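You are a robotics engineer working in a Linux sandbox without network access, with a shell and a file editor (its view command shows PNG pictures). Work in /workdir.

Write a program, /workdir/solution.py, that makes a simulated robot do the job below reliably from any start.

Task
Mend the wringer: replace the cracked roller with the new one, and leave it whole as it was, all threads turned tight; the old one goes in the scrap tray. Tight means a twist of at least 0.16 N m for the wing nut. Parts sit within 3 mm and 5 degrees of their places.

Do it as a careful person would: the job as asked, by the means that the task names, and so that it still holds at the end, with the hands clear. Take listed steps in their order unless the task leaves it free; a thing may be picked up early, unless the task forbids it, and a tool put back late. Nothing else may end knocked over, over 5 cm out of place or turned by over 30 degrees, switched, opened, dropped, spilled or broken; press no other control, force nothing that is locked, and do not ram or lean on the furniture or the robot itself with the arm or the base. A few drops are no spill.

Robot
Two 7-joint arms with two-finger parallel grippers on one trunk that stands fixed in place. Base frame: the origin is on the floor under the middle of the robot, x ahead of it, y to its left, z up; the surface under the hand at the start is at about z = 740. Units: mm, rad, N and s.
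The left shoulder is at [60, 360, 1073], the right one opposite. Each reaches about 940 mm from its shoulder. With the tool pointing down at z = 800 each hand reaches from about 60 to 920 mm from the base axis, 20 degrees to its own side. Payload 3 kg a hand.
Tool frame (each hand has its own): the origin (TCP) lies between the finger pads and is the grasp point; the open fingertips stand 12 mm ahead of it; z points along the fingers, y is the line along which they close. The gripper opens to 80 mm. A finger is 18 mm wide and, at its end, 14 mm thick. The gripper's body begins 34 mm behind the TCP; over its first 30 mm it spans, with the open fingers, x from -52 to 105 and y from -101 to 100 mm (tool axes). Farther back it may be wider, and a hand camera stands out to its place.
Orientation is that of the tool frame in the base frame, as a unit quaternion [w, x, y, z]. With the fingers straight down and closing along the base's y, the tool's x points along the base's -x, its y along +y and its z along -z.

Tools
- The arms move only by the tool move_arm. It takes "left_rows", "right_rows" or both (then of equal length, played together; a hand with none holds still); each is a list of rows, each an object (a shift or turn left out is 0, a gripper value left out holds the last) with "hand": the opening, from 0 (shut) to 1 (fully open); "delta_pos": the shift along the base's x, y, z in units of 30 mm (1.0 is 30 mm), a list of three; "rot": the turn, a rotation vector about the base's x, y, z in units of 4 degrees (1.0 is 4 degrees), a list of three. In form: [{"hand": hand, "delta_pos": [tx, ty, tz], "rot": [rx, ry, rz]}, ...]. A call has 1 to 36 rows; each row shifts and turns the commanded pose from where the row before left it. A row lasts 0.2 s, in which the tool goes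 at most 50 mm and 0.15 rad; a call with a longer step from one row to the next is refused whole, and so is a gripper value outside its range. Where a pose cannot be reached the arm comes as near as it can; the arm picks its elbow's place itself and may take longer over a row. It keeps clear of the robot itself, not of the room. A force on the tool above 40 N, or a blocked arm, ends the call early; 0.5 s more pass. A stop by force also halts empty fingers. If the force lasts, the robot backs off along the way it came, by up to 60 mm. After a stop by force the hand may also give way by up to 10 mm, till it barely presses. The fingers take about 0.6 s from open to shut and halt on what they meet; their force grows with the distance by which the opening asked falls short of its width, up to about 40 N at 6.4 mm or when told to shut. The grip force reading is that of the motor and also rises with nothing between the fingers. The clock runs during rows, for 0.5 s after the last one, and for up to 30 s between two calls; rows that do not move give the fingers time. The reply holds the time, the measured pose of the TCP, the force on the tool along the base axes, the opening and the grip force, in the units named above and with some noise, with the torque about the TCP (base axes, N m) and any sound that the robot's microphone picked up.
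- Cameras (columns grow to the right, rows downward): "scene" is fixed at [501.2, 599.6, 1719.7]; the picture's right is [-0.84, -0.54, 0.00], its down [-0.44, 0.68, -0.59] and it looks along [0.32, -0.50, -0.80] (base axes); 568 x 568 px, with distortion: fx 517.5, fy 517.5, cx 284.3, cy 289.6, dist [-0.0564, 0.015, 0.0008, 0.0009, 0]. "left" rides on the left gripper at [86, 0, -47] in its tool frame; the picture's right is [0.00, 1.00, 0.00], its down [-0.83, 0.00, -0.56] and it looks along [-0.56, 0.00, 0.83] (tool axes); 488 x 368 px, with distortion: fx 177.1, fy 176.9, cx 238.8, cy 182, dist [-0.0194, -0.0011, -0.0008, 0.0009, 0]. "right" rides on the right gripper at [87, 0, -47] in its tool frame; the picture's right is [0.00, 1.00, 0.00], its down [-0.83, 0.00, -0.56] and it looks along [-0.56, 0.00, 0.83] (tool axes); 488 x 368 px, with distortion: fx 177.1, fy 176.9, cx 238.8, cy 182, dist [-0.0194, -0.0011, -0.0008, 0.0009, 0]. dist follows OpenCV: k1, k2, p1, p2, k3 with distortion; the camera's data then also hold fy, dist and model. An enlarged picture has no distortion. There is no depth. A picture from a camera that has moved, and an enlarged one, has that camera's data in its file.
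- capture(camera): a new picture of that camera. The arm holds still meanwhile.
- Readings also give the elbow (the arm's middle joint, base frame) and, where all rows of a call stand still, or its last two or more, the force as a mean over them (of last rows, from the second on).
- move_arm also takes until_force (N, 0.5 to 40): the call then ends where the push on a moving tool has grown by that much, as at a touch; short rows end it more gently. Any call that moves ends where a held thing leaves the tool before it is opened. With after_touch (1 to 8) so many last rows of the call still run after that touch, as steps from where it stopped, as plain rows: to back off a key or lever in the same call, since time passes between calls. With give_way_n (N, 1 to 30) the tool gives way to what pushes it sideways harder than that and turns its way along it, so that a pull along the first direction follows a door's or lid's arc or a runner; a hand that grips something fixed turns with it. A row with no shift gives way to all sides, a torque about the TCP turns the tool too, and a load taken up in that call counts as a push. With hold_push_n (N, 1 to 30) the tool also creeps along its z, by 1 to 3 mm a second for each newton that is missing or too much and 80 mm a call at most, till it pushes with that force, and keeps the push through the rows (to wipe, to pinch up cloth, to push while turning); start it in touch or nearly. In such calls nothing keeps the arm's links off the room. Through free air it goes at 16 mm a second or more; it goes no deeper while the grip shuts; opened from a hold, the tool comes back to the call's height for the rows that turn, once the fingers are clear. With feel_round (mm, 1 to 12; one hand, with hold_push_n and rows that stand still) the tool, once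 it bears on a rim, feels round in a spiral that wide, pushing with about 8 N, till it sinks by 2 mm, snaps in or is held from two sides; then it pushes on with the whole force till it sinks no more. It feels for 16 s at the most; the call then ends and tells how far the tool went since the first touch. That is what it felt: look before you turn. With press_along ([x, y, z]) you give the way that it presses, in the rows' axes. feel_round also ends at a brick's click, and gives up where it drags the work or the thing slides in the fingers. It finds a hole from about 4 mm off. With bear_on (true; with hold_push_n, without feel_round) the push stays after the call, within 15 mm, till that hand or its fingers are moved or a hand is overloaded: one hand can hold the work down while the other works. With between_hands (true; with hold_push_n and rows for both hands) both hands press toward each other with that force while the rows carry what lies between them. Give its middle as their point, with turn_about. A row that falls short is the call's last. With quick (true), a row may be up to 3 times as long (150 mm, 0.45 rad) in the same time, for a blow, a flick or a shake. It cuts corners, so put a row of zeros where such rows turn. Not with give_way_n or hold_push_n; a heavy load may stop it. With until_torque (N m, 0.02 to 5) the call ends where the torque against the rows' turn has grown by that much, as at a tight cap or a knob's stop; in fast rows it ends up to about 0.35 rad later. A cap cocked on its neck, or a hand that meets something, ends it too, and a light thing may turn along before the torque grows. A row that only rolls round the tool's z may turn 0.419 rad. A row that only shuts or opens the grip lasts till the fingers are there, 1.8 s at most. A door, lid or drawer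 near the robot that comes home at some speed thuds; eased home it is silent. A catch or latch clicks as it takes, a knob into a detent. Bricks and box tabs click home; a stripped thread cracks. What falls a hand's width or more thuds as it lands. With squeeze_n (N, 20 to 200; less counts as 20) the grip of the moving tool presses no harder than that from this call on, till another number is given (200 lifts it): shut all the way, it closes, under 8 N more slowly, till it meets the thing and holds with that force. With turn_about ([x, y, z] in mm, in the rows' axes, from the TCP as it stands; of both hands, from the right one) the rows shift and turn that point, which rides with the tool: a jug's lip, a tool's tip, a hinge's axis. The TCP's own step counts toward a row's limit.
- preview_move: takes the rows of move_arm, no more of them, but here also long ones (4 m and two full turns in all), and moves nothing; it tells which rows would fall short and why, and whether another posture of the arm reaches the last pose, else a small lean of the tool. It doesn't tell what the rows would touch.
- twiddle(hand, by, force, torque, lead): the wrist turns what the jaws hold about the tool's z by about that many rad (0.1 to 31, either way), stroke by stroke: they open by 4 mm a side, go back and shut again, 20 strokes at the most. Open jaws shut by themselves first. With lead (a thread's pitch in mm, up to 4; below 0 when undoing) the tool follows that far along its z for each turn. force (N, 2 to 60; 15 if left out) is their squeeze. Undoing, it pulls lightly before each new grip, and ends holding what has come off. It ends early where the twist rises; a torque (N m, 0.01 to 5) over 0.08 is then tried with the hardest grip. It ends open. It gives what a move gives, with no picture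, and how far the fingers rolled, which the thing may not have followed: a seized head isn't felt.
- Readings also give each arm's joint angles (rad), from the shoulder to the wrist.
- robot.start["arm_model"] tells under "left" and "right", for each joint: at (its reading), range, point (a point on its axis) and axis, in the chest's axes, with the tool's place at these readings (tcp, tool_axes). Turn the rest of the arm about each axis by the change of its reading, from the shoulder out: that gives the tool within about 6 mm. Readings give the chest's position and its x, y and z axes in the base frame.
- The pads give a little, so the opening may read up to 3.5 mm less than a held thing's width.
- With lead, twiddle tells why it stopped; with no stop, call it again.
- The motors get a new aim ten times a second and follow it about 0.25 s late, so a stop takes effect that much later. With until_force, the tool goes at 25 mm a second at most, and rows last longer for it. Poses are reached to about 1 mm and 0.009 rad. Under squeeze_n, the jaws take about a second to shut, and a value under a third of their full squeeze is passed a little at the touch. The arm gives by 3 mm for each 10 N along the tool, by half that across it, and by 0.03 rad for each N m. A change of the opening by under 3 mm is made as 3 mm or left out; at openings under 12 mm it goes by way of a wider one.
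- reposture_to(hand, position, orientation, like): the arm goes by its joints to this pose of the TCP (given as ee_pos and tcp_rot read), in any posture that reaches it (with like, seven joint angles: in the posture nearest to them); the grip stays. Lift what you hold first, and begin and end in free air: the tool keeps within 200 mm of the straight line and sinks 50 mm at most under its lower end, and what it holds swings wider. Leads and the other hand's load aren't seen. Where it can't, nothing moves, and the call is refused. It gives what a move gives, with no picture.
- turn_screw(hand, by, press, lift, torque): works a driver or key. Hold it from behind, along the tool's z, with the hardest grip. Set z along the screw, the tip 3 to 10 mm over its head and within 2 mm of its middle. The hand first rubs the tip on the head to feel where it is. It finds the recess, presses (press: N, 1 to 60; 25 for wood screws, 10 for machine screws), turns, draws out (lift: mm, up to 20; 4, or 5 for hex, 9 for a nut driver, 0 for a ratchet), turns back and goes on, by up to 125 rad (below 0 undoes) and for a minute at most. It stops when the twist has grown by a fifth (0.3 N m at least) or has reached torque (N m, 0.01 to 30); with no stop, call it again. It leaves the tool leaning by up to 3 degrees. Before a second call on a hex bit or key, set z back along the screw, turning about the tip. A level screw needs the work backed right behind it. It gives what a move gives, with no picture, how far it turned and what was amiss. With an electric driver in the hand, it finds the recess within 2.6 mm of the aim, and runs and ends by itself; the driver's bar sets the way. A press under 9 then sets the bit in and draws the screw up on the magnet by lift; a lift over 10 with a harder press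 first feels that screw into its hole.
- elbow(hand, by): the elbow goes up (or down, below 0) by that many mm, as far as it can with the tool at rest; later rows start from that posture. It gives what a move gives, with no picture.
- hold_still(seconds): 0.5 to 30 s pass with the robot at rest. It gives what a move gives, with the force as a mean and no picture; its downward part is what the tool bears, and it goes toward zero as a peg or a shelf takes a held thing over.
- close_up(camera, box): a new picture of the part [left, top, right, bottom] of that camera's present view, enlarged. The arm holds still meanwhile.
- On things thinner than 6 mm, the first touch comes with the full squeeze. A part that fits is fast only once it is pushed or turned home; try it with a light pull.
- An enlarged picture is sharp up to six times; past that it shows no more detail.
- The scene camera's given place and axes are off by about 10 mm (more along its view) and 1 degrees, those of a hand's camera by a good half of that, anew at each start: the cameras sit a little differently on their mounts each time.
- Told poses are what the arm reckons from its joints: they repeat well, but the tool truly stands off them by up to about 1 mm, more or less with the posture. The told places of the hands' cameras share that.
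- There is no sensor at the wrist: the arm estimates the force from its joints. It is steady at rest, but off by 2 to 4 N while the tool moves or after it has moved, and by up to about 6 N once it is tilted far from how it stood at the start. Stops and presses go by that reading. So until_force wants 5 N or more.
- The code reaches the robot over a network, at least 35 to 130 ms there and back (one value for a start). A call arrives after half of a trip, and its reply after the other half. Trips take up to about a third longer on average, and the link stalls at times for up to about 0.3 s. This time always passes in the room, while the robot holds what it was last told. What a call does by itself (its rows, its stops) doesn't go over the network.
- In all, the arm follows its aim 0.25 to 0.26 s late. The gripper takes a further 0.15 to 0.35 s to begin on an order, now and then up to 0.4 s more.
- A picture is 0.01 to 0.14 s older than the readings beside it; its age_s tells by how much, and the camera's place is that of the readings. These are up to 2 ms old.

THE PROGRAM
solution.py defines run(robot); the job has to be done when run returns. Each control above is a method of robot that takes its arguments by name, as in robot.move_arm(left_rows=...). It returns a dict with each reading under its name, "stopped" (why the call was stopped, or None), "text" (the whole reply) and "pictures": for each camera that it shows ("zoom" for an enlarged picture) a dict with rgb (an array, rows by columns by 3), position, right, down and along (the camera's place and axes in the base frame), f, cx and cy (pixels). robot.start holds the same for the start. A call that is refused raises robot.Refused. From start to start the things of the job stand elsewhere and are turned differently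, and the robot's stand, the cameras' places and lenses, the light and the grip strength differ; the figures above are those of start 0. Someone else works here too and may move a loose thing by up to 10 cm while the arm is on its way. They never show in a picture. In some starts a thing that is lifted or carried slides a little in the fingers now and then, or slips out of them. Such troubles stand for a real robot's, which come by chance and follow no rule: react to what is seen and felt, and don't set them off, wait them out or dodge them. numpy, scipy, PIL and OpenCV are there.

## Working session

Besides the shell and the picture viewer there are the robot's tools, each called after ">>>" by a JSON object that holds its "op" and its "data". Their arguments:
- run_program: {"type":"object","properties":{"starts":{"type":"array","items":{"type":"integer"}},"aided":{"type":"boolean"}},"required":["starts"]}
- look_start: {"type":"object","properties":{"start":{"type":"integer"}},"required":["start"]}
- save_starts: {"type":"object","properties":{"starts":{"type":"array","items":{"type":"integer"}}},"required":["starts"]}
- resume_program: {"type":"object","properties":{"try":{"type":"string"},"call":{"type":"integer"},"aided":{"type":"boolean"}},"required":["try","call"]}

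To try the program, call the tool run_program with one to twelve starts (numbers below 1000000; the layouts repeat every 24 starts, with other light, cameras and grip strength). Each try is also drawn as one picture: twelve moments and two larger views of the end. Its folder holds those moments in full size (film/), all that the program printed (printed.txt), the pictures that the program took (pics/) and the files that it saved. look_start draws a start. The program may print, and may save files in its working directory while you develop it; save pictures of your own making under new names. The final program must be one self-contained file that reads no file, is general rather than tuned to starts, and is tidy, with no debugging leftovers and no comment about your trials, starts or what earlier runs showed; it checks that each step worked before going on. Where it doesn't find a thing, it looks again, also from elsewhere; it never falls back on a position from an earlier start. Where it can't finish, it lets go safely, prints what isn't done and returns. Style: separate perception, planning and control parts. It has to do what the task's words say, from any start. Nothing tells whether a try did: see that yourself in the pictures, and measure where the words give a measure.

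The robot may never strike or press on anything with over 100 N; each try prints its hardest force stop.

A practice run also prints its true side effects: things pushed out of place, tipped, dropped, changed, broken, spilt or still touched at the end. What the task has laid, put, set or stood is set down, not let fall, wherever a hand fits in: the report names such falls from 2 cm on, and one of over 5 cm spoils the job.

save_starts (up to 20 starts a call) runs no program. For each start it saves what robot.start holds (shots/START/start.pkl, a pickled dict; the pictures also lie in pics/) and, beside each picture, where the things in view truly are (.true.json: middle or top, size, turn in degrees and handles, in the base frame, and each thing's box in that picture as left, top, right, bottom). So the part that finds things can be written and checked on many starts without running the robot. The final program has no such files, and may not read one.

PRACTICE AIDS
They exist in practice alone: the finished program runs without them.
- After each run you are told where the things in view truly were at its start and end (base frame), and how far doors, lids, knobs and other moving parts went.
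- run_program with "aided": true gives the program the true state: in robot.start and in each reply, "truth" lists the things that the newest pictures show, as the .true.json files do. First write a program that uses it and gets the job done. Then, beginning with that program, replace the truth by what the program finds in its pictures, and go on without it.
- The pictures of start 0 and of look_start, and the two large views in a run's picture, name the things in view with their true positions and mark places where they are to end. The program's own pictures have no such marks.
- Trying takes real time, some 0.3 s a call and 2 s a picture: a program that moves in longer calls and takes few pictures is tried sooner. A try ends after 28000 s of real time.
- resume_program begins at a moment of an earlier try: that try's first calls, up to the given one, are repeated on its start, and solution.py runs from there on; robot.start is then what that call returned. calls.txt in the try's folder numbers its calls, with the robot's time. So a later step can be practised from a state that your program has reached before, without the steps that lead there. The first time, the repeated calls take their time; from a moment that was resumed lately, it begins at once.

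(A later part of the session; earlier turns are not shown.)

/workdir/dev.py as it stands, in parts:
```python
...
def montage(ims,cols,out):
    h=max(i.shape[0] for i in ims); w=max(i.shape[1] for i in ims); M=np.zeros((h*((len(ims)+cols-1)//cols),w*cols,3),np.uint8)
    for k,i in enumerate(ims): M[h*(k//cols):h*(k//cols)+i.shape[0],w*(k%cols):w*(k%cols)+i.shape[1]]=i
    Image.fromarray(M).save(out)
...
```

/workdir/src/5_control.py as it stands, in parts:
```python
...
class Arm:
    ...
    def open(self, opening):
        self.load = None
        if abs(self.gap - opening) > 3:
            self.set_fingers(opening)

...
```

>>> {"op": "run_program", "data": {"starts": [189,190,191,192,193,194,195,196,197,198,199,200]}}

```text
start 189: the program ran to its end; ended at 1066 s after 573 calls; force stops 0; side effects: none; picture: runs/061_start189/film.png
truly, at the start (base frame, mm): new roller middle [684.0, 89.0, 762.0], turned 22.0 degrees; bearing yoke middle [720.0, -100.0, 875.0], turned -90.0 degrees; pressure bar middle [720.0, -100.0, 906.0], turned -90.0 degrees; wing nut middle [720.0, 34.0, 926.0], turned -90.0 degrees; wing nut middle [720.0, -234.0, 926.0], turned -90.0 degrees; cracked roller middle [720.0, -100.0, 844.0], turned -90.0 degrees; scrap top [753.0, -436.0, 744.0], turned 10.0 degrees
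truly, at the end (base frame, mm): new roller middle [720.0, -101.0, 844.0], turned 90.0 degrees; bearing yoke middle [720.0, -99.0, 875.0], turned -90.0 degrees; pressure bar middle [720.0, -100.0, 906.0], turned -90.0 degrees; wing nut middle [720.0, 34.0, 926.0], turned 26.0 degrees; wing nut middle [720.0, -234.0, 926.0], turned 154.0 degrees; cracked roller middle [753.0, -436.0, 766.0], turned -171.0 degrees; scrap top [753.0, -436.0, 744.0], turned 10.0 degrees; scrap tray middle [753.0, -436.0, 752.0], turned 10.0 degrees; wringer crank middle [720.0, -118.0, 797.0], turned to -0.0 degrees (shut 0.0, open 360.0)
truly, parts that move: wringer crank turns from 0 (shut) to 360 (open) degrees: 0 at the start, 0 to 0 on the way, -0 at the end
The wringer is mended.

start 190: the program ran to its end; ended at 1281 s after 731 calls; force stops 0; side effects: none; picture: runs/061_start190/film.png
truly, at the start (base frame, mm): new roller middle [811.0, 281.0, 770.0], turned -166.0 degrees; bearing yoke middle [720.0, -50.0, 875.0], turned -90.0 degrees; pressure bar middle [720.0, -50.0, 906.0], turned -90.0 degrees; wing nut middle [720.0, 84.0, 926.0], turned -90.0 degrees; wing nut middle [720.0, -184.0, 926.0], turned -90.0 degrees; cracked roller middle [720.0, -50.0, 844.0], turned -90.0 degrees; scrap top [712.0, -391.0, 744.0], turned -28.0 degrees
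truly, at the end (base frame, mm): new roller middle [719.0, -49.0, 844.0], turned -90.0 degrees; bearing yoke middle [720.0, -50.0, 875.0], turned -90.0 degrees; pressure bar middle [720.0, -50.0, 906.0], turned -90.0 degrees; wing nut middle [720.0, 84.0, 927.0], turned -161.0 degrees; wing nut middle [525.0, -150.0, 751.0], turned 173.0 degrees; cracked roller middle [710.0, -391.0, 766.0], turned 151.0 degrees; scrap top [712.0, -392.0, 744.0], turned -28.0 degrees; scrap tray middle [712.0, -392.0, 752.0], turned -28.0 degrees
truly, parts that move: wringer crank turns from 0 (shut) to 360 (open) degrees: 0 at the start, -0.1 to 0 on the way, -0.1 at the end
Setback (screw on the left wing nut): the left wing nut slipped out of the fingers.
Setback (screw on the left wing nut): the left wing nut slipped out of the fingers.
Setback (screw on the left wing nut): the fingers missed the left wing nut.
Setback (screw on the left wing nut): the fingers missed the left wing nut.
Setback (screw on the left wing nut): stopped in row 15 (left hand): the held thing left the tool; the commanded pose is now the measured one.
Setback (backing off): the left wing nut slipped out of the fingers.
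Setback (screw on the right wing nut): the right wing nut slipped out of the fingers.
Stopped: the right wing nut is nowhere in sight. Not done: screw on the right wing nut; tighten the left wing nut; tighten the right wing nut; tighten the left wing nut; check the work.

start 191: the program ran to its end; ended at 1028 s after 552 calls; force stops 0; side effects: none; picture: runs/061_start191/film.png
truly, at the start (base frame, mm): new roller middle [790.0, 278.0, 770.0], turned 0.0 degrees; bearing yoke middle [720.0, -50.0, 875.0], turned -90.0 degrees; pressure bar middle [720.0, -50.0, 906.0], turned -90.0 degrees; wing nut middle [720.0, 84.0, 926.0], turned -90.0 degrees; wing nut middle [720.0, -184.0, 926.0], turned -90.0 degrees; cracked roller middle [720.0, -50.0, 844.0], turned -90.0 degrees; scrap top [788.0, -403.0, 744.0], turned -1.0 degrees
truly, at the end (base frame, mm): new roller middle [720.0, -50.0, 844.0], turned -90.0 degrees; bearing yoke middle [720.0, -49.0, 875.0], turned -90.0 degrees; pressure bar middle [720.0, -49.0, 906.0], turned -90.0 degrees; wing nut middle [720.0, 84.0, 926.0], turned 44.0 degrees; wing nut middle [720.0, -184.0, 926.0], turned -21.0 degrees; cracked roller middle [788.0, -405.0, 766.0], turned 178.0 degrees; scrap top [788.0, -403.0, 744.0], turned -1.0 degrees; scrap tray middle [788.0, -403.0, 752.0], turned -1.0 degrees
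truly, parts that move: wringer crank turns from 0 (shut) to 360 (open) degrees: 0 at the start, 0 to 0 on the way, 0 at the end
The wringer is mended.

start 192: the program ran to its end; ended at 1039 s after 569 calls; force stops 0; side effects: none; picture: runs/061_start192/film.png
truly, at the start (base frame, mm): new roller middle [678.0, 302.0, 766.0], turned -142.0 degrees; bearing yoke middle [770.0, 0.0, 875.0], turned -90.0 degrees; pressure bar middle [770.0, 0.0, 906.0], turned -90.0 degrees; wing nut middle [770.0, 134.0, 926.0], turned -90.0 degrees; wing nut middle [770.0, -134.0, 926.0], turned -90.0 degrees; cracked roller middle [770.0, 0.0, 844.0], turned -90.0 degrees; scrap top [835.0, -327.0, 744.0], turned 9.0 degrees
truly, at the end (base frame, mm): new roller middle [771.0, 0.0, 844.0], turned 90.0 degrees; bearing yoke middle [770.0, 0.0, 875.0], turned -90.0 degrees; pressure bar middle [770.0, 0.0, 906.0], turned -90.0 degrees; wing nut middle [770.0, 134.0, 926.0], turned 10.0 degrees; wing nut middle [770.0, -134.0, 926.0], turned -44.0 degrees; cracked roller middle [834.0, -324.0, 766.0], turned 9.0 degrees; scrap top [835.0, -327.0, 744.0], turned 9.0 degrees; scrap tray middle [835.0, -327.0, 752.0], turned 9.0 degrees
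truly, parts that move: wringer crank turns from 0 (shut) to 360 (open) degrees: 0 at the start, -0.1 to 0 on the way, -0 at the end
Setback (screw on the right wing nut): the fingers missed the right wing nut.
The wringer is mended.

start 193: the program ran to its end; ended at 1018 s after 552 calls; force stops 0; side effects: none; picture: runs/061_start193/film.png
truly, at the start (base frame, mm): new roller middle [595.0, 209.0, 762.0], turned 73.0 degrees; bearing yoke middle [720.0, 0.0, 875.0], turned -90.0 degrees; pressure bar middle [720.0, 0.0, 906.0], turned -90.0 degrees; wing nut middle [720.0, 134.0, 926.0], turned -90.0 degrees; wing nut middle [720.0, -134.0, 926.0], turned -90.0 degrees; cracked roller middle [720.0, 0.0, 844.0], turned -90.0 degrees; scrap top [790.0, -268.0, 744.0], turned 19.0 degrees
truly, at the end (base frame, mm): new roller middle [719.0, -1.0, 844.0], turned 90.0 degrees; bearing yoke middle [720.0, 0.0, 875.0], turned -90.0 degrees; pressure bar middle [720.0, 0.0, 906.0], turned -90.0 degrees; wing nut middle [720.0, 134.0, 926.0], turned 27.0 degrees; wing nut middle [720.0, -134.0, 926.0], turned 162.0 degrees; cracked roller middle [789.0, -266.0, 766.0], turned -161.0 degrees; scrap top [790.0, -268.0, 744.0], turned 19.0 degrees; scrap tray middle [790.0, -268.0, 752.0], turned 19.0 degrees
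truly, parts that move: wringer crank turns from 0 (shut) to 360 (open) degrees: 0 at the start, -1 to 0 on the way, -1 at the end
The wringer is mended.

start 194: the program ran to its end; ended at 1117 s after 597 calls; force stops 0; side effects: none; picture: runs/061_start194/film.png
truly, at the start (base frame, mm): new roller middle [576.0, 403.0, 762.0], turned -85.0 degrees; bearing yoke middle [770.0, 50.0, 875.0], turned -90.0 degrees; pressure bar middle [770.0, 50.0, 906.0], turned -90.0 degrees; wing nut middle [770.0, 184.0, 926.0], turned -90.0 degrees; wing nut middle [770.0, -84.0, 926.0], turned -90.0 degrees; cracked roller middle [770.0, 50.0, 844.0], turned -90.0 degrees; scrap top [773.0, -282.0, 744.0], turned 5.0 degrees; wringer crank middle [770.0, 32.0, 797.0], turned to 0.0 degrees (shut 0.0, open 360.0); scrap tray middle [773.0, -282.0, 752.0], turned 5.0 degrees
truly, at the end (base frame, mm): new roller middle [770.0, 50.0, 844.0], turned -90.0 degrees; bearing yoke middle [769.0, 49.0, 875.0], turned -90.0 degrees; pressure bar middle [769.0, 50.0, 906.0], turned -90.0 degrees; wing nut middle [770.0, 184.0, 926.0], turned -161.0 degrees; wing nut middle [770.0, -84.0, 926.0], turned 158.0 degrees; cracked roller middle [773.0, -282.0, 766.0], turned -175.0 degrees; scrap top [772.0, -282.0, 744.0], turned 5.0 degrees; scrap tray middle [772.0, -282.0, 752.0], turned 5.0 degrees
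truly, parts that move: wringer crank turns from 0 (shut) to 360 (open) degrees: 0 at the start, -0.2 to 0 on the way, -0.1 at the end
Setback (fit the pressure bar): the pressure bar slipped out of the fingers.
The wringer is mended.

start 195: the program ran to its end; ended at 1137 s after 604 calls; force stops 0; side effects: none; picture: runs/061_start195/film.png
truly, at the start (base frame, mm): new roller middle [701.0, 194.0, 762.0], turned 10.0 degrees; bearing yoke middle [720.0, 0.0, 875.0], turned -90.0 degrees; pressure bar middle [720.0, 0.0, 906.0], turned -90.0 degrees; wing nut middle [720.0, 134.0, 926.0], turned -90.0 degrees; wing nut middle [720.0, -134.0, 926.0], turned -90.0 degrees; cracked roller middle [720.0, 0.0, 844.0], turned -90.0 degrees; scrap top [860.0, -235.0, 744.0], turned 30.0 degrees; wringer crank middle [720.0, -18.0, 797.0], turned to 0.0 degrees (shut 0.0, open 360.0)
truly, at the end (base frame, mm): new roller middle [721.0, -1.0, 844.0], turned 90.0 degrees; bearing yoke middle [720.0, 1.0, 874.0], turned -90.0 degrees; pressure bar middle [720.0, 1.0, 905.0], turned -90.0 degrees; wing nut middle [720.0, 134.0, 926.0], turned 21.0 degrees; wing nut middle [720.0, -134.0, 926.0], turned -18.0 degrees; cracked roller middle [851.0, -238.0, 766.0], turned -150.0 degrees; scrap top [860.0, -235.0, 744.0], turned 30.0 degrees
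truly, parts that move: wringer crank turns from 0 (shut) to 360 (open) degrees: 0 at the start, 0 to 0 on the way, -0 at the end
Setback (screw on the right wing nut): the right wing nut slipped out of the fingers.
Setback (screw on the right wing nut): the right wing nut slipped out of the fingers.
The wringer is mended.

start 196: the program ran to its end; ended at 1071 s after 561 calls; force stops 0; side effects: none; picture: runs/061_start196/film.png
truly, at the start (base frame, mm): new roller middle [848.0, 334.0, 770.0], turned -13.0 degrees; bearing yoke middle [770.0, 0.0, 875.0], turned -90.0 degrees; pressure bar middle [770.0, 0.0, 906.0], turned -90.0 degrees; wing nut middle [770.0, 134.0, 926.0], turned -90.0 degrees; wing nut middle [770.0, -134.0, 926.0], turned -90.0 degrees; cracked roller middle [770.0, 0.0, 844.0], turned -90.0 degrees; scrap top [894.0, -289.0, 744.0], turned 2.0 degrees; wringer crank middle [770.0, -18.0, 797.0], turned to 0.0 degrees (shut 0.0, open 360.0)
truly, at the end (base frame, mm): new roller middle [771.0, 1.0, 844.0], turned -90.0 degrees; bearing yoke middle [770.0, -1.0, 875.0], turned -90.0 degrees; pressure bar middle [769.0, 1.0, 906.0], turned -90.0 degrees; wing nut middle [770.0, 134.0, 926.0], turned 41.0 degrees; wing nut middle [770.0, -134.0, 926.0], turned 6.0 degrees; cracked roller middle [883.0, -290.0, 766.0], turned 2.0 degrees; scrap top [894.0, -289.0, 744.0], turned 2.0 degrees
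truly, parts that move: wringer crank turns from 0 (shut) to 360 (open) degrees: 0 at the start, -0.4 to 0 on the way, -0.3 at the end
The wringer is mended.

start 197: the program ran to its end; ended at 1033 s after 564 calls; force stops 0; side effects: none; picture: runs/061_start197/film.png
truly, at the start (base frame, mm): new roller middle [820.0, 344.0, 770.0], turned -23.0 degrees; bearing yoke middle [720.0, 50.0, 875.0], turned -90.0 degrees; pressure bar middle [720.0, 50.0, 906.0], turned -90.0 degrees; wing nut middle [720.0, 184.0, 926.0], turned -90.0 degrees; wing nut middle [720.0, -84.0, 926.0], turned -90.0 degrees; cracked roller middle [720.0, 50.0, 844.0], turned -90.0 degrees; scrap top [781.0, -323.0, 744.0], turned 6.0 degrees
truly, at the end (base frame, mm): new roller middle [719.0, 51.0, 844.0], turned -90.0 degrees; bearing yoke middle [720.0, 49.0, 875.0], turned -90.0 degrees; pressure bar middle [720.0, 49.0, 906.0], turned -90.0 degrees; wing nut middle [720.0, 184.0, 926.0], turned 38.0 degrees; wing nut middle [720.0, -84.0, 926.0], turned -25.0 degrees; cracked roller middle [780.0, -319.0, 766.0], turned -173.0 degrees; scrap top [782.0, -323.0, 744.0], turned 6.0 degrees; scrap tray middle [782.0, -323.0, 752.0], turned 6.0 degrees
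truly, parts that move: wringer crank turns from 0 (shut) to 360 (open) degrees: 0 at the start, 0 to 0 on the way, 0 at the end
The wringer is mended.

start 198: the program ran to its end; ended at 1040 s after 565 calls; force stops 0; side effects: none; picture: runs/061_start198/film.png
truly, at the start (base frame, mm): new roller middle [737.0, 338.0, 770.0], turned 8.0 degrees; bearing yoke middle [770.0, 50.0, 875.0], turned -90.0 degrees; pressure bar middle [770.0, 50.0, 906.0], turned -90.0 degrees; wing nut middle [770.0, 184.0, 926.0], turned -90.0 degrees; wing nut middle [770.0, -84.0, 926.0], turned -90.0 degrees; cracked roller middle [770.0, 50.0, 844.0], turned -90.0 degrees; scrap top [815.0, -291.0, 744.0], turned -5.0 degrees
truly, at the end (base frame, mm): new roller middle [770.0, 50.0, 844.0], turned -90.0 degrees; bearing yoke middle [770.0, 49.0, 875.0], turned -90.0 degrees; pressure bar middle [770.0, 50.0, 906.0], turned -90.0 degrees; wing nut middle [770.0, -84.0, 926.0], turned -16.0 degrees; cracked roller middle [813.0, -289.0, 766.0], turned -5.0 degrees; scrap top [815.0, -291.0, 744.0], turned -5.0 degrees; scrap tray middle [815.0, -291.0, 752.0], turned -5.0 degrees
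truly, parts that move: wringer crank turns from 0 (shut) to 360 (open) degrees: 0 at the start, -0.4 to 0 on the way, -0.4 at the end
The wringer is mended.

start 199: the program ran to its end; ended at 1073 s after 568 calls; force stops 0; side effects: none; picture: runs/061_start199/film.png
truly, at the start (base frame, mm): new roller middle [635.0, 178.0, 762.0], turned 161.0 degrees; bearing yoke middle [720.0, -50.0, 875.0], turned -90.0 degrees; pressure bar middle [720.0, -50.0, 906.0], turned -90.0 degrees; wing nut middle [720.0, 84.0, 926.0], turned -90.0 degrees; wing nut middle [720.0, -184.0, 926.0], turned -90.0 degrees; cracked roller middle [720.0, -50.0, 844.0], turned -90.0 degrees; scrap top [833.0, -382.0, 744.0], turned 14.0 degrees; wringer crank middle [720.0, -68.0, 797.0], turned to 0.0 degrees (shut 0.0, open 360.0)
truly, at the end (base frame, mm): new roller middle [721.0, -50.0, 844.0], turned 90.0 degrees; bearing yoke middle [720.0, -49.0, 875.0], turned -90.0 degrees; pressure bar middle [720.0, -49.0, 906.0], turned -90.0 degrees; wing nut middle [720.0, 84.0, 926.0], turned 36.0 degrees; wing nut middle [720.0, -184.0, 926.0], turned -12.0 degrees; cracked roller middle [831.0, -381.0, 766.0], turned -167.0 degrees; scrap top [833.0, -382.0, 744.0], turned 14.0 degrees; scrap tray middle [833.0, -382.0, 752.0], turned 14.0 degrees
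truly, parts that move: wringer crank turns from 0 (shut) to 360 (open) degrees: 0 at the start, -0.1 to 0.1 on the way, 0.1 at the end
The wringer is mended.

start 200: the program ran to its end; ended at 1060 s after 550 calls; force stops 0; side effects: none; picture: runs/061_start200/film.png
truly, at the start (base frame, mm): new roller middle [838.0, 200.0, 762.0], turned 1.0 degrees; bearing yoke middle [720.0, 0.0, 875.0], turned -90.0 degrees; pressure bar middle [720.0, 0.0, 906.0], turned -90.0 degrees; wing nut middle [720.0, 134.0, 926.0], turned -90.0 degrees; wing nut middle [720.0, -134.0, 926.0], turned -90.0 degrees; cracked roller middle [720.0, 0.0, 844.0], turned -90.0 degrees; scrap top [689.0, -325.0, 744.0], turned 11.0 degrees; wringer crank middle [720.0, -18.0, 797.0], turned to 0.0 degrees (shut 0.0, open 360.0)
truly, at the end (base frame, mm): new roller middle [721.0, 0.0, 844.0], turned 90.0 degrees; bearing yoke middle [720.0, -1.0, 875.0], turned -90.0 degrees; pressure bar middle [720.0, 1.0, 906.0], turned -90.0 degrees; wing nut middle [720.0, 134.0, 926.0], turned 33.0 degrees; wing nut middle [720.0, -134.0, 926.0], turned -19.0 degrees; cracked roller middle [688.0, -325.0, 766.0], turned -170.0 degrees; scrap top [689.0, -325.0, 744.0], turned 11.0 degrees; scrap tray middle [689.0, -325.0, 752.0], turned 11.0 degrees
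truly, parts that move: wringer crank turns from 0 (shut) to 360 (open) degrees: 0 at the start, -0.7 to 0 on the way, -0.7 at the end
The wringer is mended.
```

View /workdir/runs/061_start198/film.png

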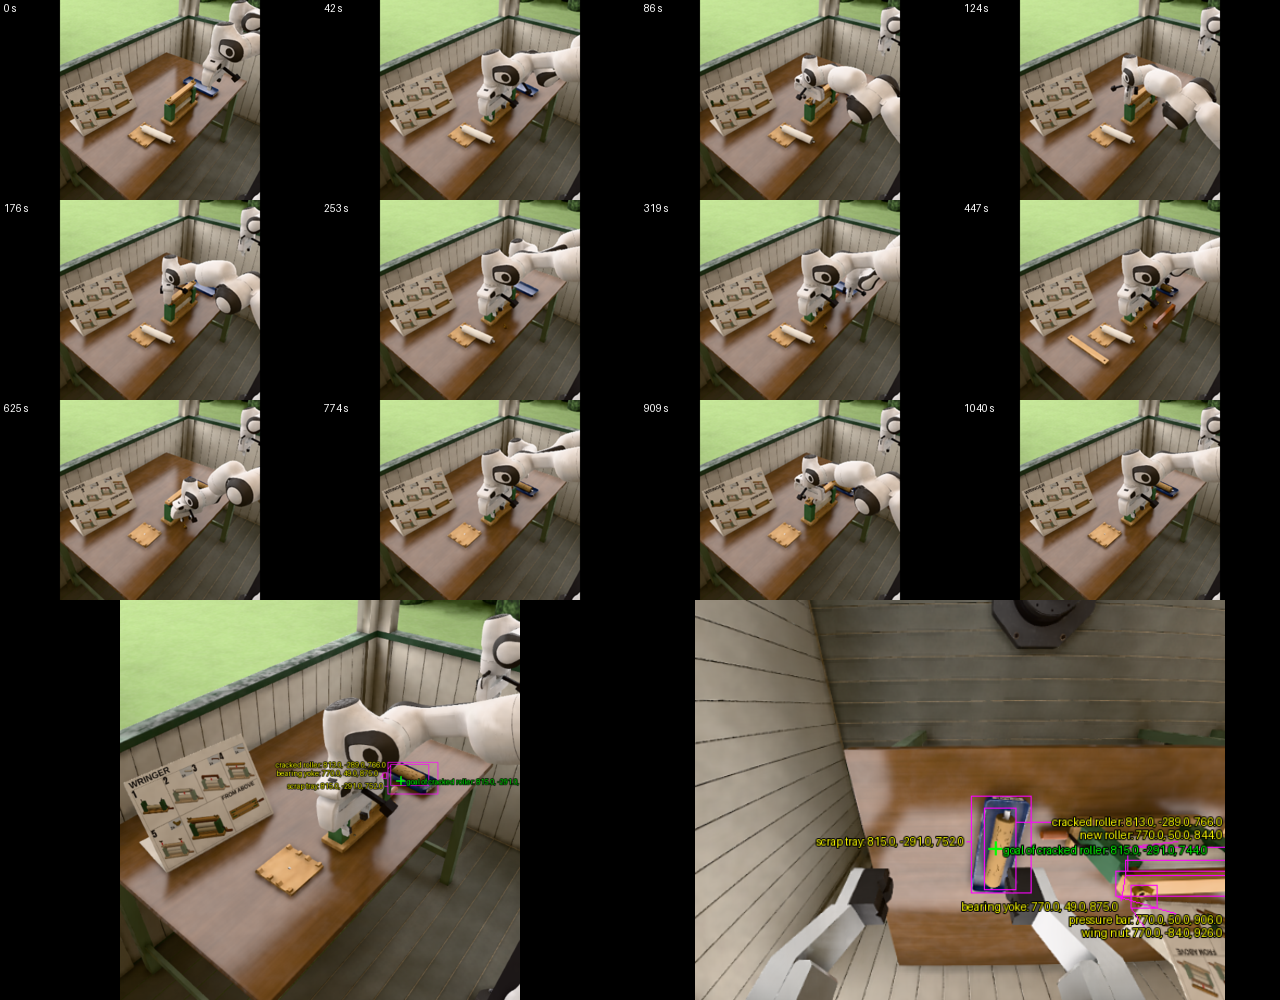

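View /workdir/runs/061_start190/film.png

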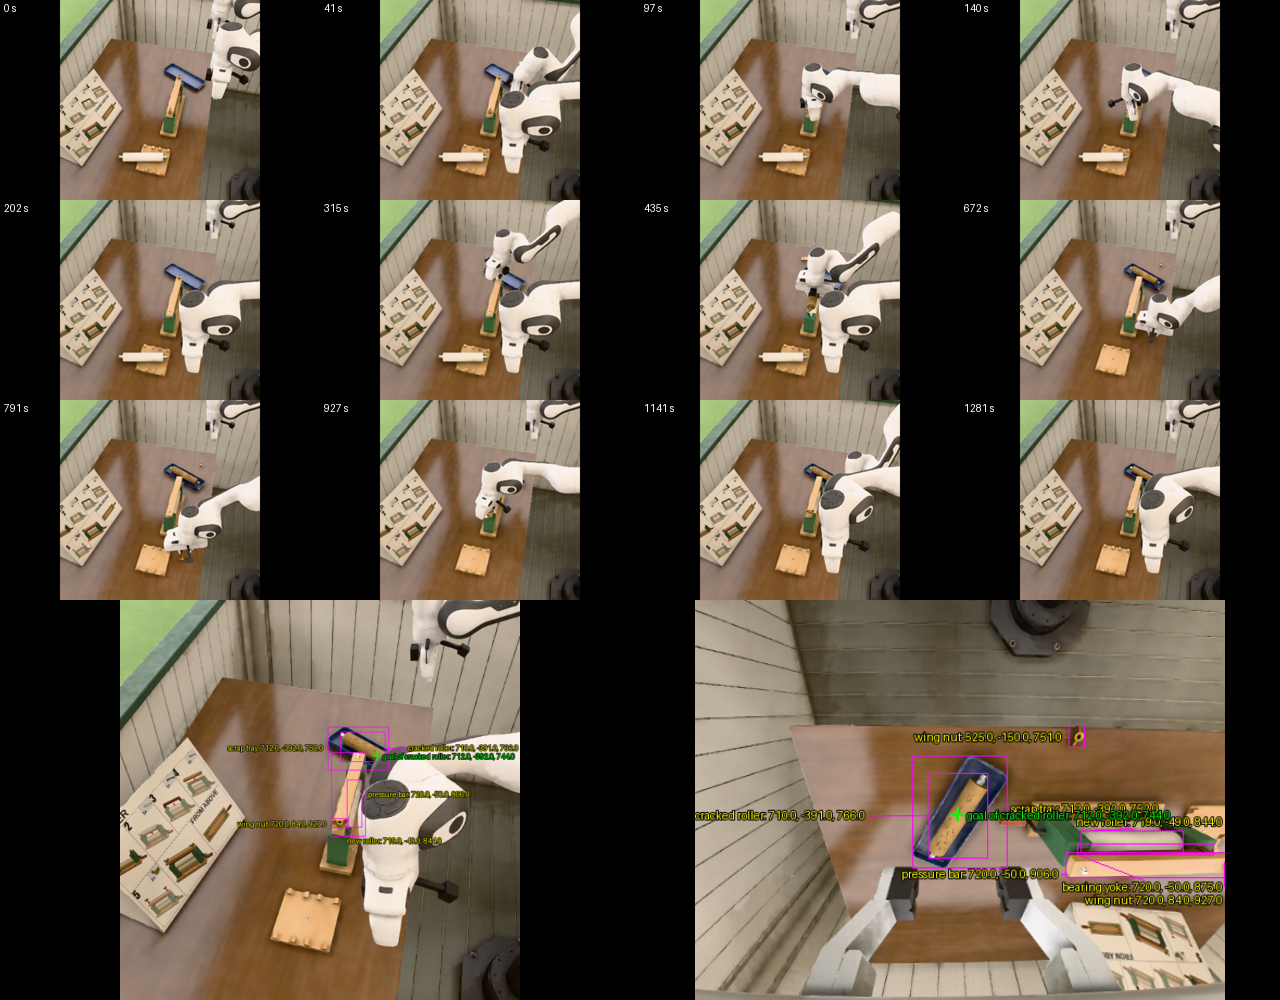

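```bash
cd /workdir && ls runs/061_start190 runs/061_start190/film && ls runs/061_start190/pics | tail -60 | tr '\n' ' ' && tail -n 90 runs/061_start190/calls.txt | cut -c1-220
```

```text
runs/061_start190:
calls.txt
film
film.png
pics
printed.txt
solution.py

runs/061_start190/film:
00_0s.png
01_41s.png
02_97s.png
03_140s.png
04_202s.png
05_315s.png
06_435s.png
07_672s.png
08_791s.png
09_927s.png
10_1141s.png
11_1281s.png
740_left.json 740_left.png 741_zoom.json 741_zoom.png 745_right.json 745_right.png 746_zoom.json 746_zoom.png 747_zoom.json 747_zoom.png 748_zoom.json 748_zoom.png 749_zoom.json 749_zoom.png 752_right.json 752_right.png 753_zoom.json 753_zoom.png 754_zoom.json 754_zoom.png 755_zoom.json 755_zoom.png 756_zoom.json 756_zoom.png 759_right.json 759_right.png 760_zoom.json 760_zoom.png 761_zoom.json 761_zoom.png 762_zoom.json 762_zoom.png 765_right.json 765_right.png 766_zoom.json 766_zoom.png 767_zoom.json 767_zoom.png 768_zoom.json 768_zoom.png 769_zoom.json 769_zoom.png 772_zoom.json 772_zoom.png 776_left.json 776_left.png 777_zoom.json 777_zoom.png 782_right.json 782_right.png 783_zoom.json 783_zoom.png 784_zoom.json 784_zoom.png 787_right.json 787_right.png 788_zoom.json 788_zoom.png 789_zoom.json 789_zoom.png 642 1122.3 s close_up
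643 1124.2 s close_up
644 1126.1 s close_up
645 1126.9 s preview_move
646 1130.3 s move_arm
647 1130.3 s close_up
648 1135.1 s move_arm
649 1140.7 s move_arm
650 1140.7 s close_up
651 1140.9 s preview_move
652 1146.9 s move_arm
653 1146.9 s capture
654 1147.8 s close_up
655 1150.0 s close_up
656 1151.6 s close_up
657 1153.6 s close_up
658 1155.5 s preview_move
659 1158.7 s move_arm
660 1158.7 s close_up
661 1158.9 s preview_move
662 1161.9 s move_arm
663 1161.9 s close_up
664 1171.5 s move_arm
665 1171.6 s close_up
666 1171.8 s preview_move
667 1177.5 s move_arm
668 1177.6 s capture
669 1178.4 s close_up
670 1180.4 s close_up
671 1182.0 s close_up
672 1183.8 s close_up
673 1185.7 s preview_move
674 1189.1 s move_arm
675 1189.2 s capture
676 1189.9 s close_up
677 1191.8 s close_up
678 1193.5 s close_up
679 1198.7 s move_arm
680 1198.7 s preview_move
681 1200.9 s move_arm
682 1200.9 s capture
683 1201.7 s close_up
684 1205.6 s move_arm
685 1205.7 s preview_move
686 1209.0 s move_arm
687 1209.1 s capture
688 1209.9 s close_up
689 1211.0 s close_up
690 1212.2 s close_up
691 1213.7 s close_up
692 1214.7 s preview_move
693 1217.9 s move_arm
694 1217.9 s capture
695 1218.7 s close_up
696 1220.1 s close_up
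697 1222.1 s close_up
698 1223.7 s close_up
699 1225.2 s preview_move
700 1228.6 s move_arm
701 1228.7 s capture
702 1229.5 s close_up
703 1231.4 s close_up
704 1233.0 s close_up
705 1234.9 s preview_move
706 1238.3 s move_arm
707 1238.3 s capture
708 1239.1 s close_up
709 1241.0 s close_up
710 1242.6 s close_up
711 1244.5 s close_up
712 1246.6 s preview_move
713 1249.7 s move_arm
714 1249.8 s close_up
715 1253.1 s move_arm
716 1253.1 s preview_move
717 1256.5 s move_arm
718 1256.5 s capture
719 1257.4 s close_up
720 1262.7 s move_arm
721 1262.7 s preview_move
722 1264.5 s move_arm
723 1264.5 s capture
724 1265.4 s close_up
725 1267.3 s close_up
726 1269.2 s preview_move
727 1272.3 s move_arm
728 1272.4 s capture
729 1273.2 s close_up
730 1275.3 s close_up
731 1280.8 s move_arm
```

```bash
cd /workdir && cat dev.py harness.py && ls runs/061_start198/pics | tail -16 | tr '\n' ' ' && ls runs/061_start190/pics/*.png | sed 's/.*\///' | tail -90 | tr '\n' ' '; sed -n 600,645p runs/061_start190/calls.txt | tr '\n' ';'
```

```text
import pickle, sys, glob, time, json
from PIL import Image
for _f in sorted(glob.glob('/workdir/src/[0-9]*.py')): exec(compile(open(_f).read(),_f,'exec'))
np.set_printoptions(precision=2,suppress=True,linewidth=200)
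def tool_of(l,h):
    w,x,y,z=l[h+'_tcp_rot']; return make_pose(l[h+'_ee_pos'],Rotation.from_quat([x,y,z,w]).as_matrix())
def _fing(gap):
    g=gap/2
    return Shape([box((-52,38),(-101,101),(-64,-34))]+[prism([(g+1,12),(g+1,-34),(g+34,-34),(g+30,-14),(g+18,12)],(-10,10),turn(Z,90*s)@turn(X,90)) for s in (1,-1)])
def loadview(f,mount,h):
    d=pickle.load(open(f,'rb')); l=d[2]
    v=View(d[0],mount,[Thing(_fing(l[h+'_finger_gap']),tool_of(l,h))]); v.name=f; v.l=l; v.truth=d[1].get('truth'); return v
def overlay(v,things,scenery=(),sc=1,rot=True):
    im=np.clip(np.exp(v.colours)-30,0,255).astype(np.uint8); im=cv2.resize(im,None,fx=sc,fy=sc,interpolation=cv2.INTER_CUBIC)
    for e in visible_edges([v],things,scenery):
        s=e.spreads(.3); o,c=e.match(s)
        for p,oo,cc,ss in zip(e.pixels,o,c,s):
            q=np.round(((p+.5)*sc-.5)*16).astype(int)
            cv2.circle(im,tuple(map(int,q)),12,(0,255,255) if cc>0 and abs(oo)<ss else (255,0,255),-1,cv2.LINE_AA,4)
    return np.ascontiguousarray(im[::-1,::-1]) if rot else im
def montage(ims,cols,out):
    h=max(i.shape[0] for i in ims); w=max(i.shape[1] for i in ims); M=np.zeros((h*((len(ims)+cols-1)//cols),w*cols,3),np.uint8)
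    for k,i in enumerate(ims): M[h*(k//cols):h*(k//cols)+i.shape[0],w*(k%cols):w*(k%cols)+i.shape[1]]=i
    Image.fromarray(M).save(out)
def layout(s):
    th={}
    for c in ['scene','left','right']:
        for t in json.load(open(f'/workdir/shots/{s%24}/pics/000_{c}.true.json'))['things']: th[t['name']]=t
    return th
def loadfit(run,n):
    vs,name,guesses,leeway,scen,p,q=pickle.load(open(f'/workdir/runs/{run}/fit{n}.pkl','rb')); views=[]
    for d in vs:
        v=object.__new__(View); v.__dict__.update(d); v.colours=v.colours.astype(np.float32); v.hands=[Thing(Shape(a),b) for a,b in v.hands]; v.mount=Mount(v.mount); views.append(v)
    return views,guesses,leeway,[Thing(Shape(a),b) for a,b in scen],p,q
def F(p): return f"[{p[0,3]:.1f} {p[1,3]:.1f} {p[2,3]:.1f}|{heading(p):.1f} p{np.degrees(np.arcsin(p[2,0])):.1f} t{angle_between(p[:3,2],Z):.1f}]"


# ---- development harness (not part of the final program) ----
import sys, pickle, time, traceback, os
from PIL import Image
np.set_printoptions(precision=1,suppress=True,linewidth=200)
RESUME=None
_S={'calls':0,'pic':0,'truth':{}}
def _f(p): return f"[{p[0,3]:.1f} {p[1,3]:.1f} {p[2,3]:.1f}|{heading(p):.1f} p{np.degrees(np.arcsin(np.clip(p[2,0],-1,1))):.1f} r{np.degrees(np.arcsin(np.clip(p[2,1],-1,1))):.1f}]"
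def _overlay(v,things,scenery):
    im=np.clip(np.exp(v.colours)-30,0,255).astype(np.uint8)
    for e in visible_edges([v],things,scenery):
        s=e.spreads(.3); o,c=e.match(s)
        for p,oo,cc,ss in zip(e.pixels,o,c,s):
            cv2.circle(im,tuple(map(int,np.round(p*16))),12,(0,255,255) if cc>0 and abs(oo)<ss else (255,0,255),-1,cv2.LINE_AA,4)
    return im[::-1,::-1]
_call=Robot.call
def _logcall(self,tool,**a):
    r=_call(self,tool,**a); _S['calls']+=1
    for t in r.get('truth') or []: _S['truth'].setdefault(t['name'],{})[t['centre'][1]>_S.get('y0',0) if t['name']=='wing nut' else 0]=t
    if tool=='move_arm':
        h='left' if 'left_rows' in a else 'right'; arm=getattr(self,h); ex=''
        for ln in r['text'].split('\n'):
            if 'sound' in ln or 'heard' in ln or 'reach' in ln: ex+=' !!'+ln[:110]
        print(f"  .{_S['calls']} t{r['time_s']:.0f} {h[0]} n{len(a[h+'_rows'])} {place_of(arm.pose)} y{tool_yaw(arm.pose):.1f} F{arm.reading('force')} Tz{arm.reading('ft_torque')[2]:.2f} g{arm.gap} j7={arm.reading('joint angles')[6]:.2f} {(r['stopped'] or '')[:150]}{ex}")
    if tool=='preview_move' and ('short' in r['text'] or _S.get('pv',0)<1): _S['pv']=1; print('  preview',[k for k in r if k!='text'],r['text'][:330].replace('\n',' '))
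    if tool=='hold_still': print('  . still',r['left_ft_torque'][2],r['right_ft_torque'][2])
    return r
Robot.call=_logcall
_bf=best_fit
def best_fit(views,shape,guesses,leeway,scenery=(),by_ends=False):
    t0=time.process_time(); p,q=_bf(views,shape,guesses,leeway,scenery,by_ends); _S['pic']+=1; n=_S['pic']
    name={id(k.rim or k.shape):nm for nm,k in (('roller',NEW_ROLLER),('roller',OLD_ROLLER),('yoke',YOKE),('bar',BAR),('nut',NUT),('tray',TRAY),('rack',RACK))}.get(id(shape),'wringer')
    who=sys._getframe(1).f_code.co_name; who=sys._getframe(3).f_code.co_name if who=='match' else who
    if p is not None:
        print(f"  fit{n} {who} {name} q={q:.2f} {_f(p)} from {_f(guesses[0])} n{len(guesses)} {time.process_time()-t0:.1f}s")
        if who not in('calibrate','fit_spotted','first_look') or q<0.6 and name=='wringer':
            Image.fromarray(np.concatenate([_overlay(v,[Thing(shape,p)],scenery) for v in views],1)).save(f'fit{n}.jpg',quality=90)
            def light(v):
                w=object.__new__(View); w.__dict__.update(v.__dict__); w.colours=v.colours.astype(np.float16); w.hands=[(t.shape.prisms,t.pose) for t in v.hands]; w.mount=v.mount.pose; return w.__dict__
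            pickle.dump(([light(v) for v in views],name,guesses,leeway,[(t.shape.prisms,t.pose) for t in scenery],p,q),open(f'fit{n}.pkl','wb'))
    return p,q
_cal=calibrate
def calibrate(views,wringer,mount):
    q=_cal(views,wringer,mount); print(f'CAL q={q:.2f}',_f(wringer.pose),np.round(to_twist(mount.pose),2).tolist()); return q
def _state(job):
    w=job.world
    return dict(calls=_S['calls'],poses=[t.pose for t in _all(w)],table=w.table and w.table.__dict__,mounts=[a.lens.mount.pose for a in job.robot.arms],
                studs=[job.studs.get(n) for n in w.nuts],start=_S['start'],kept=w.kept_free)
def _all(w): return [w.frame,*w.built_in,w.new_roller,w.tray,w.rack,w.crank]
_persist=Job.persist
def _logpersist(self,name,step,part):
    k=_S['k']=_S.get('k',-1)+1
    if RESUME and k<RESUME[1]: return
    if STOP and k>=STOP: return
    print(f"STEP {k} {name} call {_S['calls']} t={self.robot.readings['time_s']}")
    if k: pickle.dump(_state(self),open(f'state{k}.pkl','wb'))
    _persist(self,name,step,part)
    _S['y0']=self.world.frame.pose[1,3]
    if part is not None:
        nm='wing nut' if part.kind is NUT else part.name
        print('   done',_f(part.pose),'truth',[(t['centre'],t['yaw'],t['tilt']) for t in _S['truth'].get(nm,{}).values()])
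Job.persist=_logpersist
STOP=None
SEQ=None
LOST=[]
DRILL=None
_steps=Job.steps
def _seqsteps(self):
    s=_steps(self); return [s[k] for k in SEQ] if SEQ else s
Job.steps=_seqsteps
_play=Arm.play
def _trace(name):
    f=getattr(Job,name)
    def g(self,*a): print('TRACE',name,[getattr(x,'name',getattr(x,'width','')) for x in a]); return f(self,*a)
    setattr(Job,name,g)
for _n in('make_room','slide_clear'): _trace(_n)
def _drillplay(self,poses,**until):
    part=self.load
    if DRILL and part and len(poses)>4 and sys._getframe(2).f_code.co_name in('travel','view_from') and _S.get('dropped')!=_S['k']:
        rng=_S.setdefault('rng',np.random.default_rng(int(abs(_S['start']['left_ee_pos'][0]*10+_S['start']['right_ee_pos'][1]*1e4))+DRILL[2]))
        if rng.random()<DRILL[part.kind is not NUT]/100:
            _S['dropped']=_S['k']; n=rng.integers(2,len(poses)-1)
            if DRILL[2]>=1000:
                want=_S['job'].world.frame.pose[0,3]-rng.uniform(70,105); d=[abs((p@self.grip)[0,3]-want)+max(abs((p@self.grip)[1,3]-_S['job'].world.frame.pose[1,3])-(200 if part.kind is NUT else 60),0) for p in poses[:-1]]; n=max(int(np.argmin(d))+1,2); n=min(n,len(poses)-1)
            _play(self,poses[:n]); print('DRILL drop',part.name,_f(part.pose))
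            tw=poses[n]@turn(X,rng.uniform(-8,8))@turn(Y,rng.uniform(-8,8)) if part.kind is NUT else poses[n]
            rows=self.rows([poses[n-1],poses[n-1],poses[n-1],blend(poses[n-1],tw,.34),blend(poses[n-1],tw,.67),tw]); rows[self.name+'_rows'][0]['hand']=(self.gap+16)/80
            try: self.robot.call('move_arm',**rows)
            except Setback as e: print('drill',e)
            self.aim=self.pose; self.set_fingers(0); self.follow_load()
            poses=poses[n:]
    return _play(self,poses,**until)
Arm.play=_drillplay
def run(robot):
    out=sys.stdout; sys.stdout=open('log.txt','w',buffering=1)
    try:
        if RESUME:
            st=pickle.load(open(f'/workdir/runs/{RESUME[0]}/state{RESUME[1]}.pkl','rb')); now=dict(robot.start)
            class P:
                start=st['start']
                def __getattr__(s,k): return getattr(robot,k)
            job=Job(P()); job.robot.readings.update(now); _S['calls']=st['calls']; _S['start']=st['start']
            for t,p in zip(_all(job.world),st['poses']): t.pose=p
            job.world.table=object.__new__(TableTop); job.world.table.__dict__.update(st['table'])
            for a,m in zip(job.robot.arms,st['mounts']): a.lens.mount.pose=m
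            for a in job.robot.arms: a.aim=a.pose
            job.world.square_rack(); job.world.kept_free=st.get('kept',[])
            for k in LOST: job.world.parts[k].lost=True
            job.studs={n:s for n,s in zip(job.world.nuts,st['studs']) if s is not None}
        else:
            _S['start']=dict(robot.start); job=Job(robot)
        _S['job']=job; job.run()
    except Exception:
        traceback.print_exc(file=sys.stdout); print('CRASH')
    sys.stdout=out
    for ln in open('log.txt'):
        if ln.startswith(('Setback','Stopped','The ','CRASH','DRILL','TRACE')): print(ln.rstrip()[:200])
482_zoom.json 482_zoom.png 519_zoom.json 519_zoom.png 521_zoom.json 521_zoom.png 554_zoom.json 554_zoom.png 556_zoom.json 556_zoom.png 591_zoom.json 591_zoom.png 593_zoom.json 593_zoom.png 618_zoom.json 618_zoom.png 639_zoom.png 640_zoom.png 641_zoom.png 642_zoom.png 646_left.png 647_zoom.png 648_left.png 652_right.png 653_zoom.png 654_zoom.png 655_zoom.png 656_zoom.png 657_zoom.png 660_right.png 661_zoom.png 662_zoom.png 663_zoom.png 664_zoom.png 665_zoom.png 668_right.png 670_zoom.png 671_zoom.png 672_zoom.png 673_zoom.png 676_right.png 677_zoom.png 678_zoom.png 679_zoom.png 680_zoom.png 684_left.png 685_zoom.png 686_left.png 690_right.png 691_zoom.png 692_zoom.png 693_zoom.png 694_zoom.png 697_right.png 698_zoom.png 699_zoom.png 700_zoom.png 703_zoom.png 707_zoom.png 710_right.png 711_zoom.png 712_zoom.png 713_zoom.png 714_zoom.png 717_zoom.png 720_zoom.png 722_zoom.png 725_right.png 726_zoom.png 727_zoom.png 728_zoom.png 729_zoom.png 732_right.png 733_zoom.png 734_zoom.png 735_zoom.png 740_left.png 741_zoom.png 745_right.png 746_zoom.png 747_zoom.png 748_zoom.png 749_zoom.png 752_right.png 753_zoom.png 754_zoom.png 755_zoom.png 756_zoom.png 759_right.png 760_zoom.png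 761_zoom.png 762_zoom.png 765_right.png 766_zoom.png 767_zoom.png 768_zoom.png 769_zoom.png 772_zoom.png 776_left.png 777_zoom.png 782_right.png 783_zoom.png 784_zoom.png 787_right.png 788_zoom.png 789_zoom.png 600 1063.8 s close_up;601 1065.2 s close_up;602 1066.6 s close_up;603 1066.7 s preview_move;604 1070.0 s move_arm;605 1070.1 s capture;606 1071.0 s close_up;607 1072.7 s close_up;608 1075.0 s close_up;609 1076.7 s close_up;610 1078.5 s close_up;611 1078.7 s preview_move;612 1082.1 s move_arm;613 1082.1 s capture;614 1083.0 s close_up;615 1084.9 s close_up;616 1086.5 s close_up;617 1088.3 s close_up;618 1089.0 s preview_move;619 1092.2 s move_arm;620 1092.2 s capture;621 1093.0 s close_up;622 1095.0 s close_up;623 1096.2 s close_up;624 1097.5 s close_up;625 1100.4 s move_arm;626 1100.5 s preview_move;627 1103.9 s move_arm;628 1103.9 s capture;629 1104.7 s close_up;630 1106.5 s capture;631 1109.9 s move_arm;632 1110.0 s preview_move;633 1111.8 s move_arm;634 1111.8 s capture;635 1112.6 s close_up;636 1114.3 s close_up;637 1116.1 s close_up;638 1117.5 s close_up;639 1118.0 s preview_move;640 1121.4 s move_arm;641 1121.4 s capture;642 1122.3 s close_up;643 1124.2 s close_up;644 1126.1 s close_up;645 1126.9 s preview_move;
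```

```bash
cd /workdir && python3 - <<'E'
from dev import *
import os
def m(run,ids,cols,out,w=250):
    ims=[]
    for i in ids:
        for f in glob.glob(f'runs/{run}/pics/{i:03d}_*.png'):
            im=Image.open(f).convert('RGB'); im=np.array(im.resize((w,int(w*im.size[1]/im.size[0]))))[:200].copy()
            cv2.putText(im,str(i),(3,14),0,.5,(255,255,0),1); ims.append(im)
    montage(ims,cols,out)
m('061_start190',range(645,723),7,'/tmp/m.png',230)
m('061_start198',[554,556,591,593,618],5,'/tmp/m2.png',260)
print(open('runs/061_start190/pics/668_right.json').read()[:900])
E
```

```text
{"position": [671.5, -327.5, 1038.3], "right": [-0.9845, 0.1756, -0.0008], "down": [0.1571, 0.8829, 0.4426], "along": [0.0785, 0.4356, -0.8968], "f": 177.1, "cx": 238.8, "cy": 182.0, "fy": 176.9, "dist": [-0.0194, -0.0011, -0.0008, 0.0009, 0], "model": "radial", "age_s": 0.029}
```

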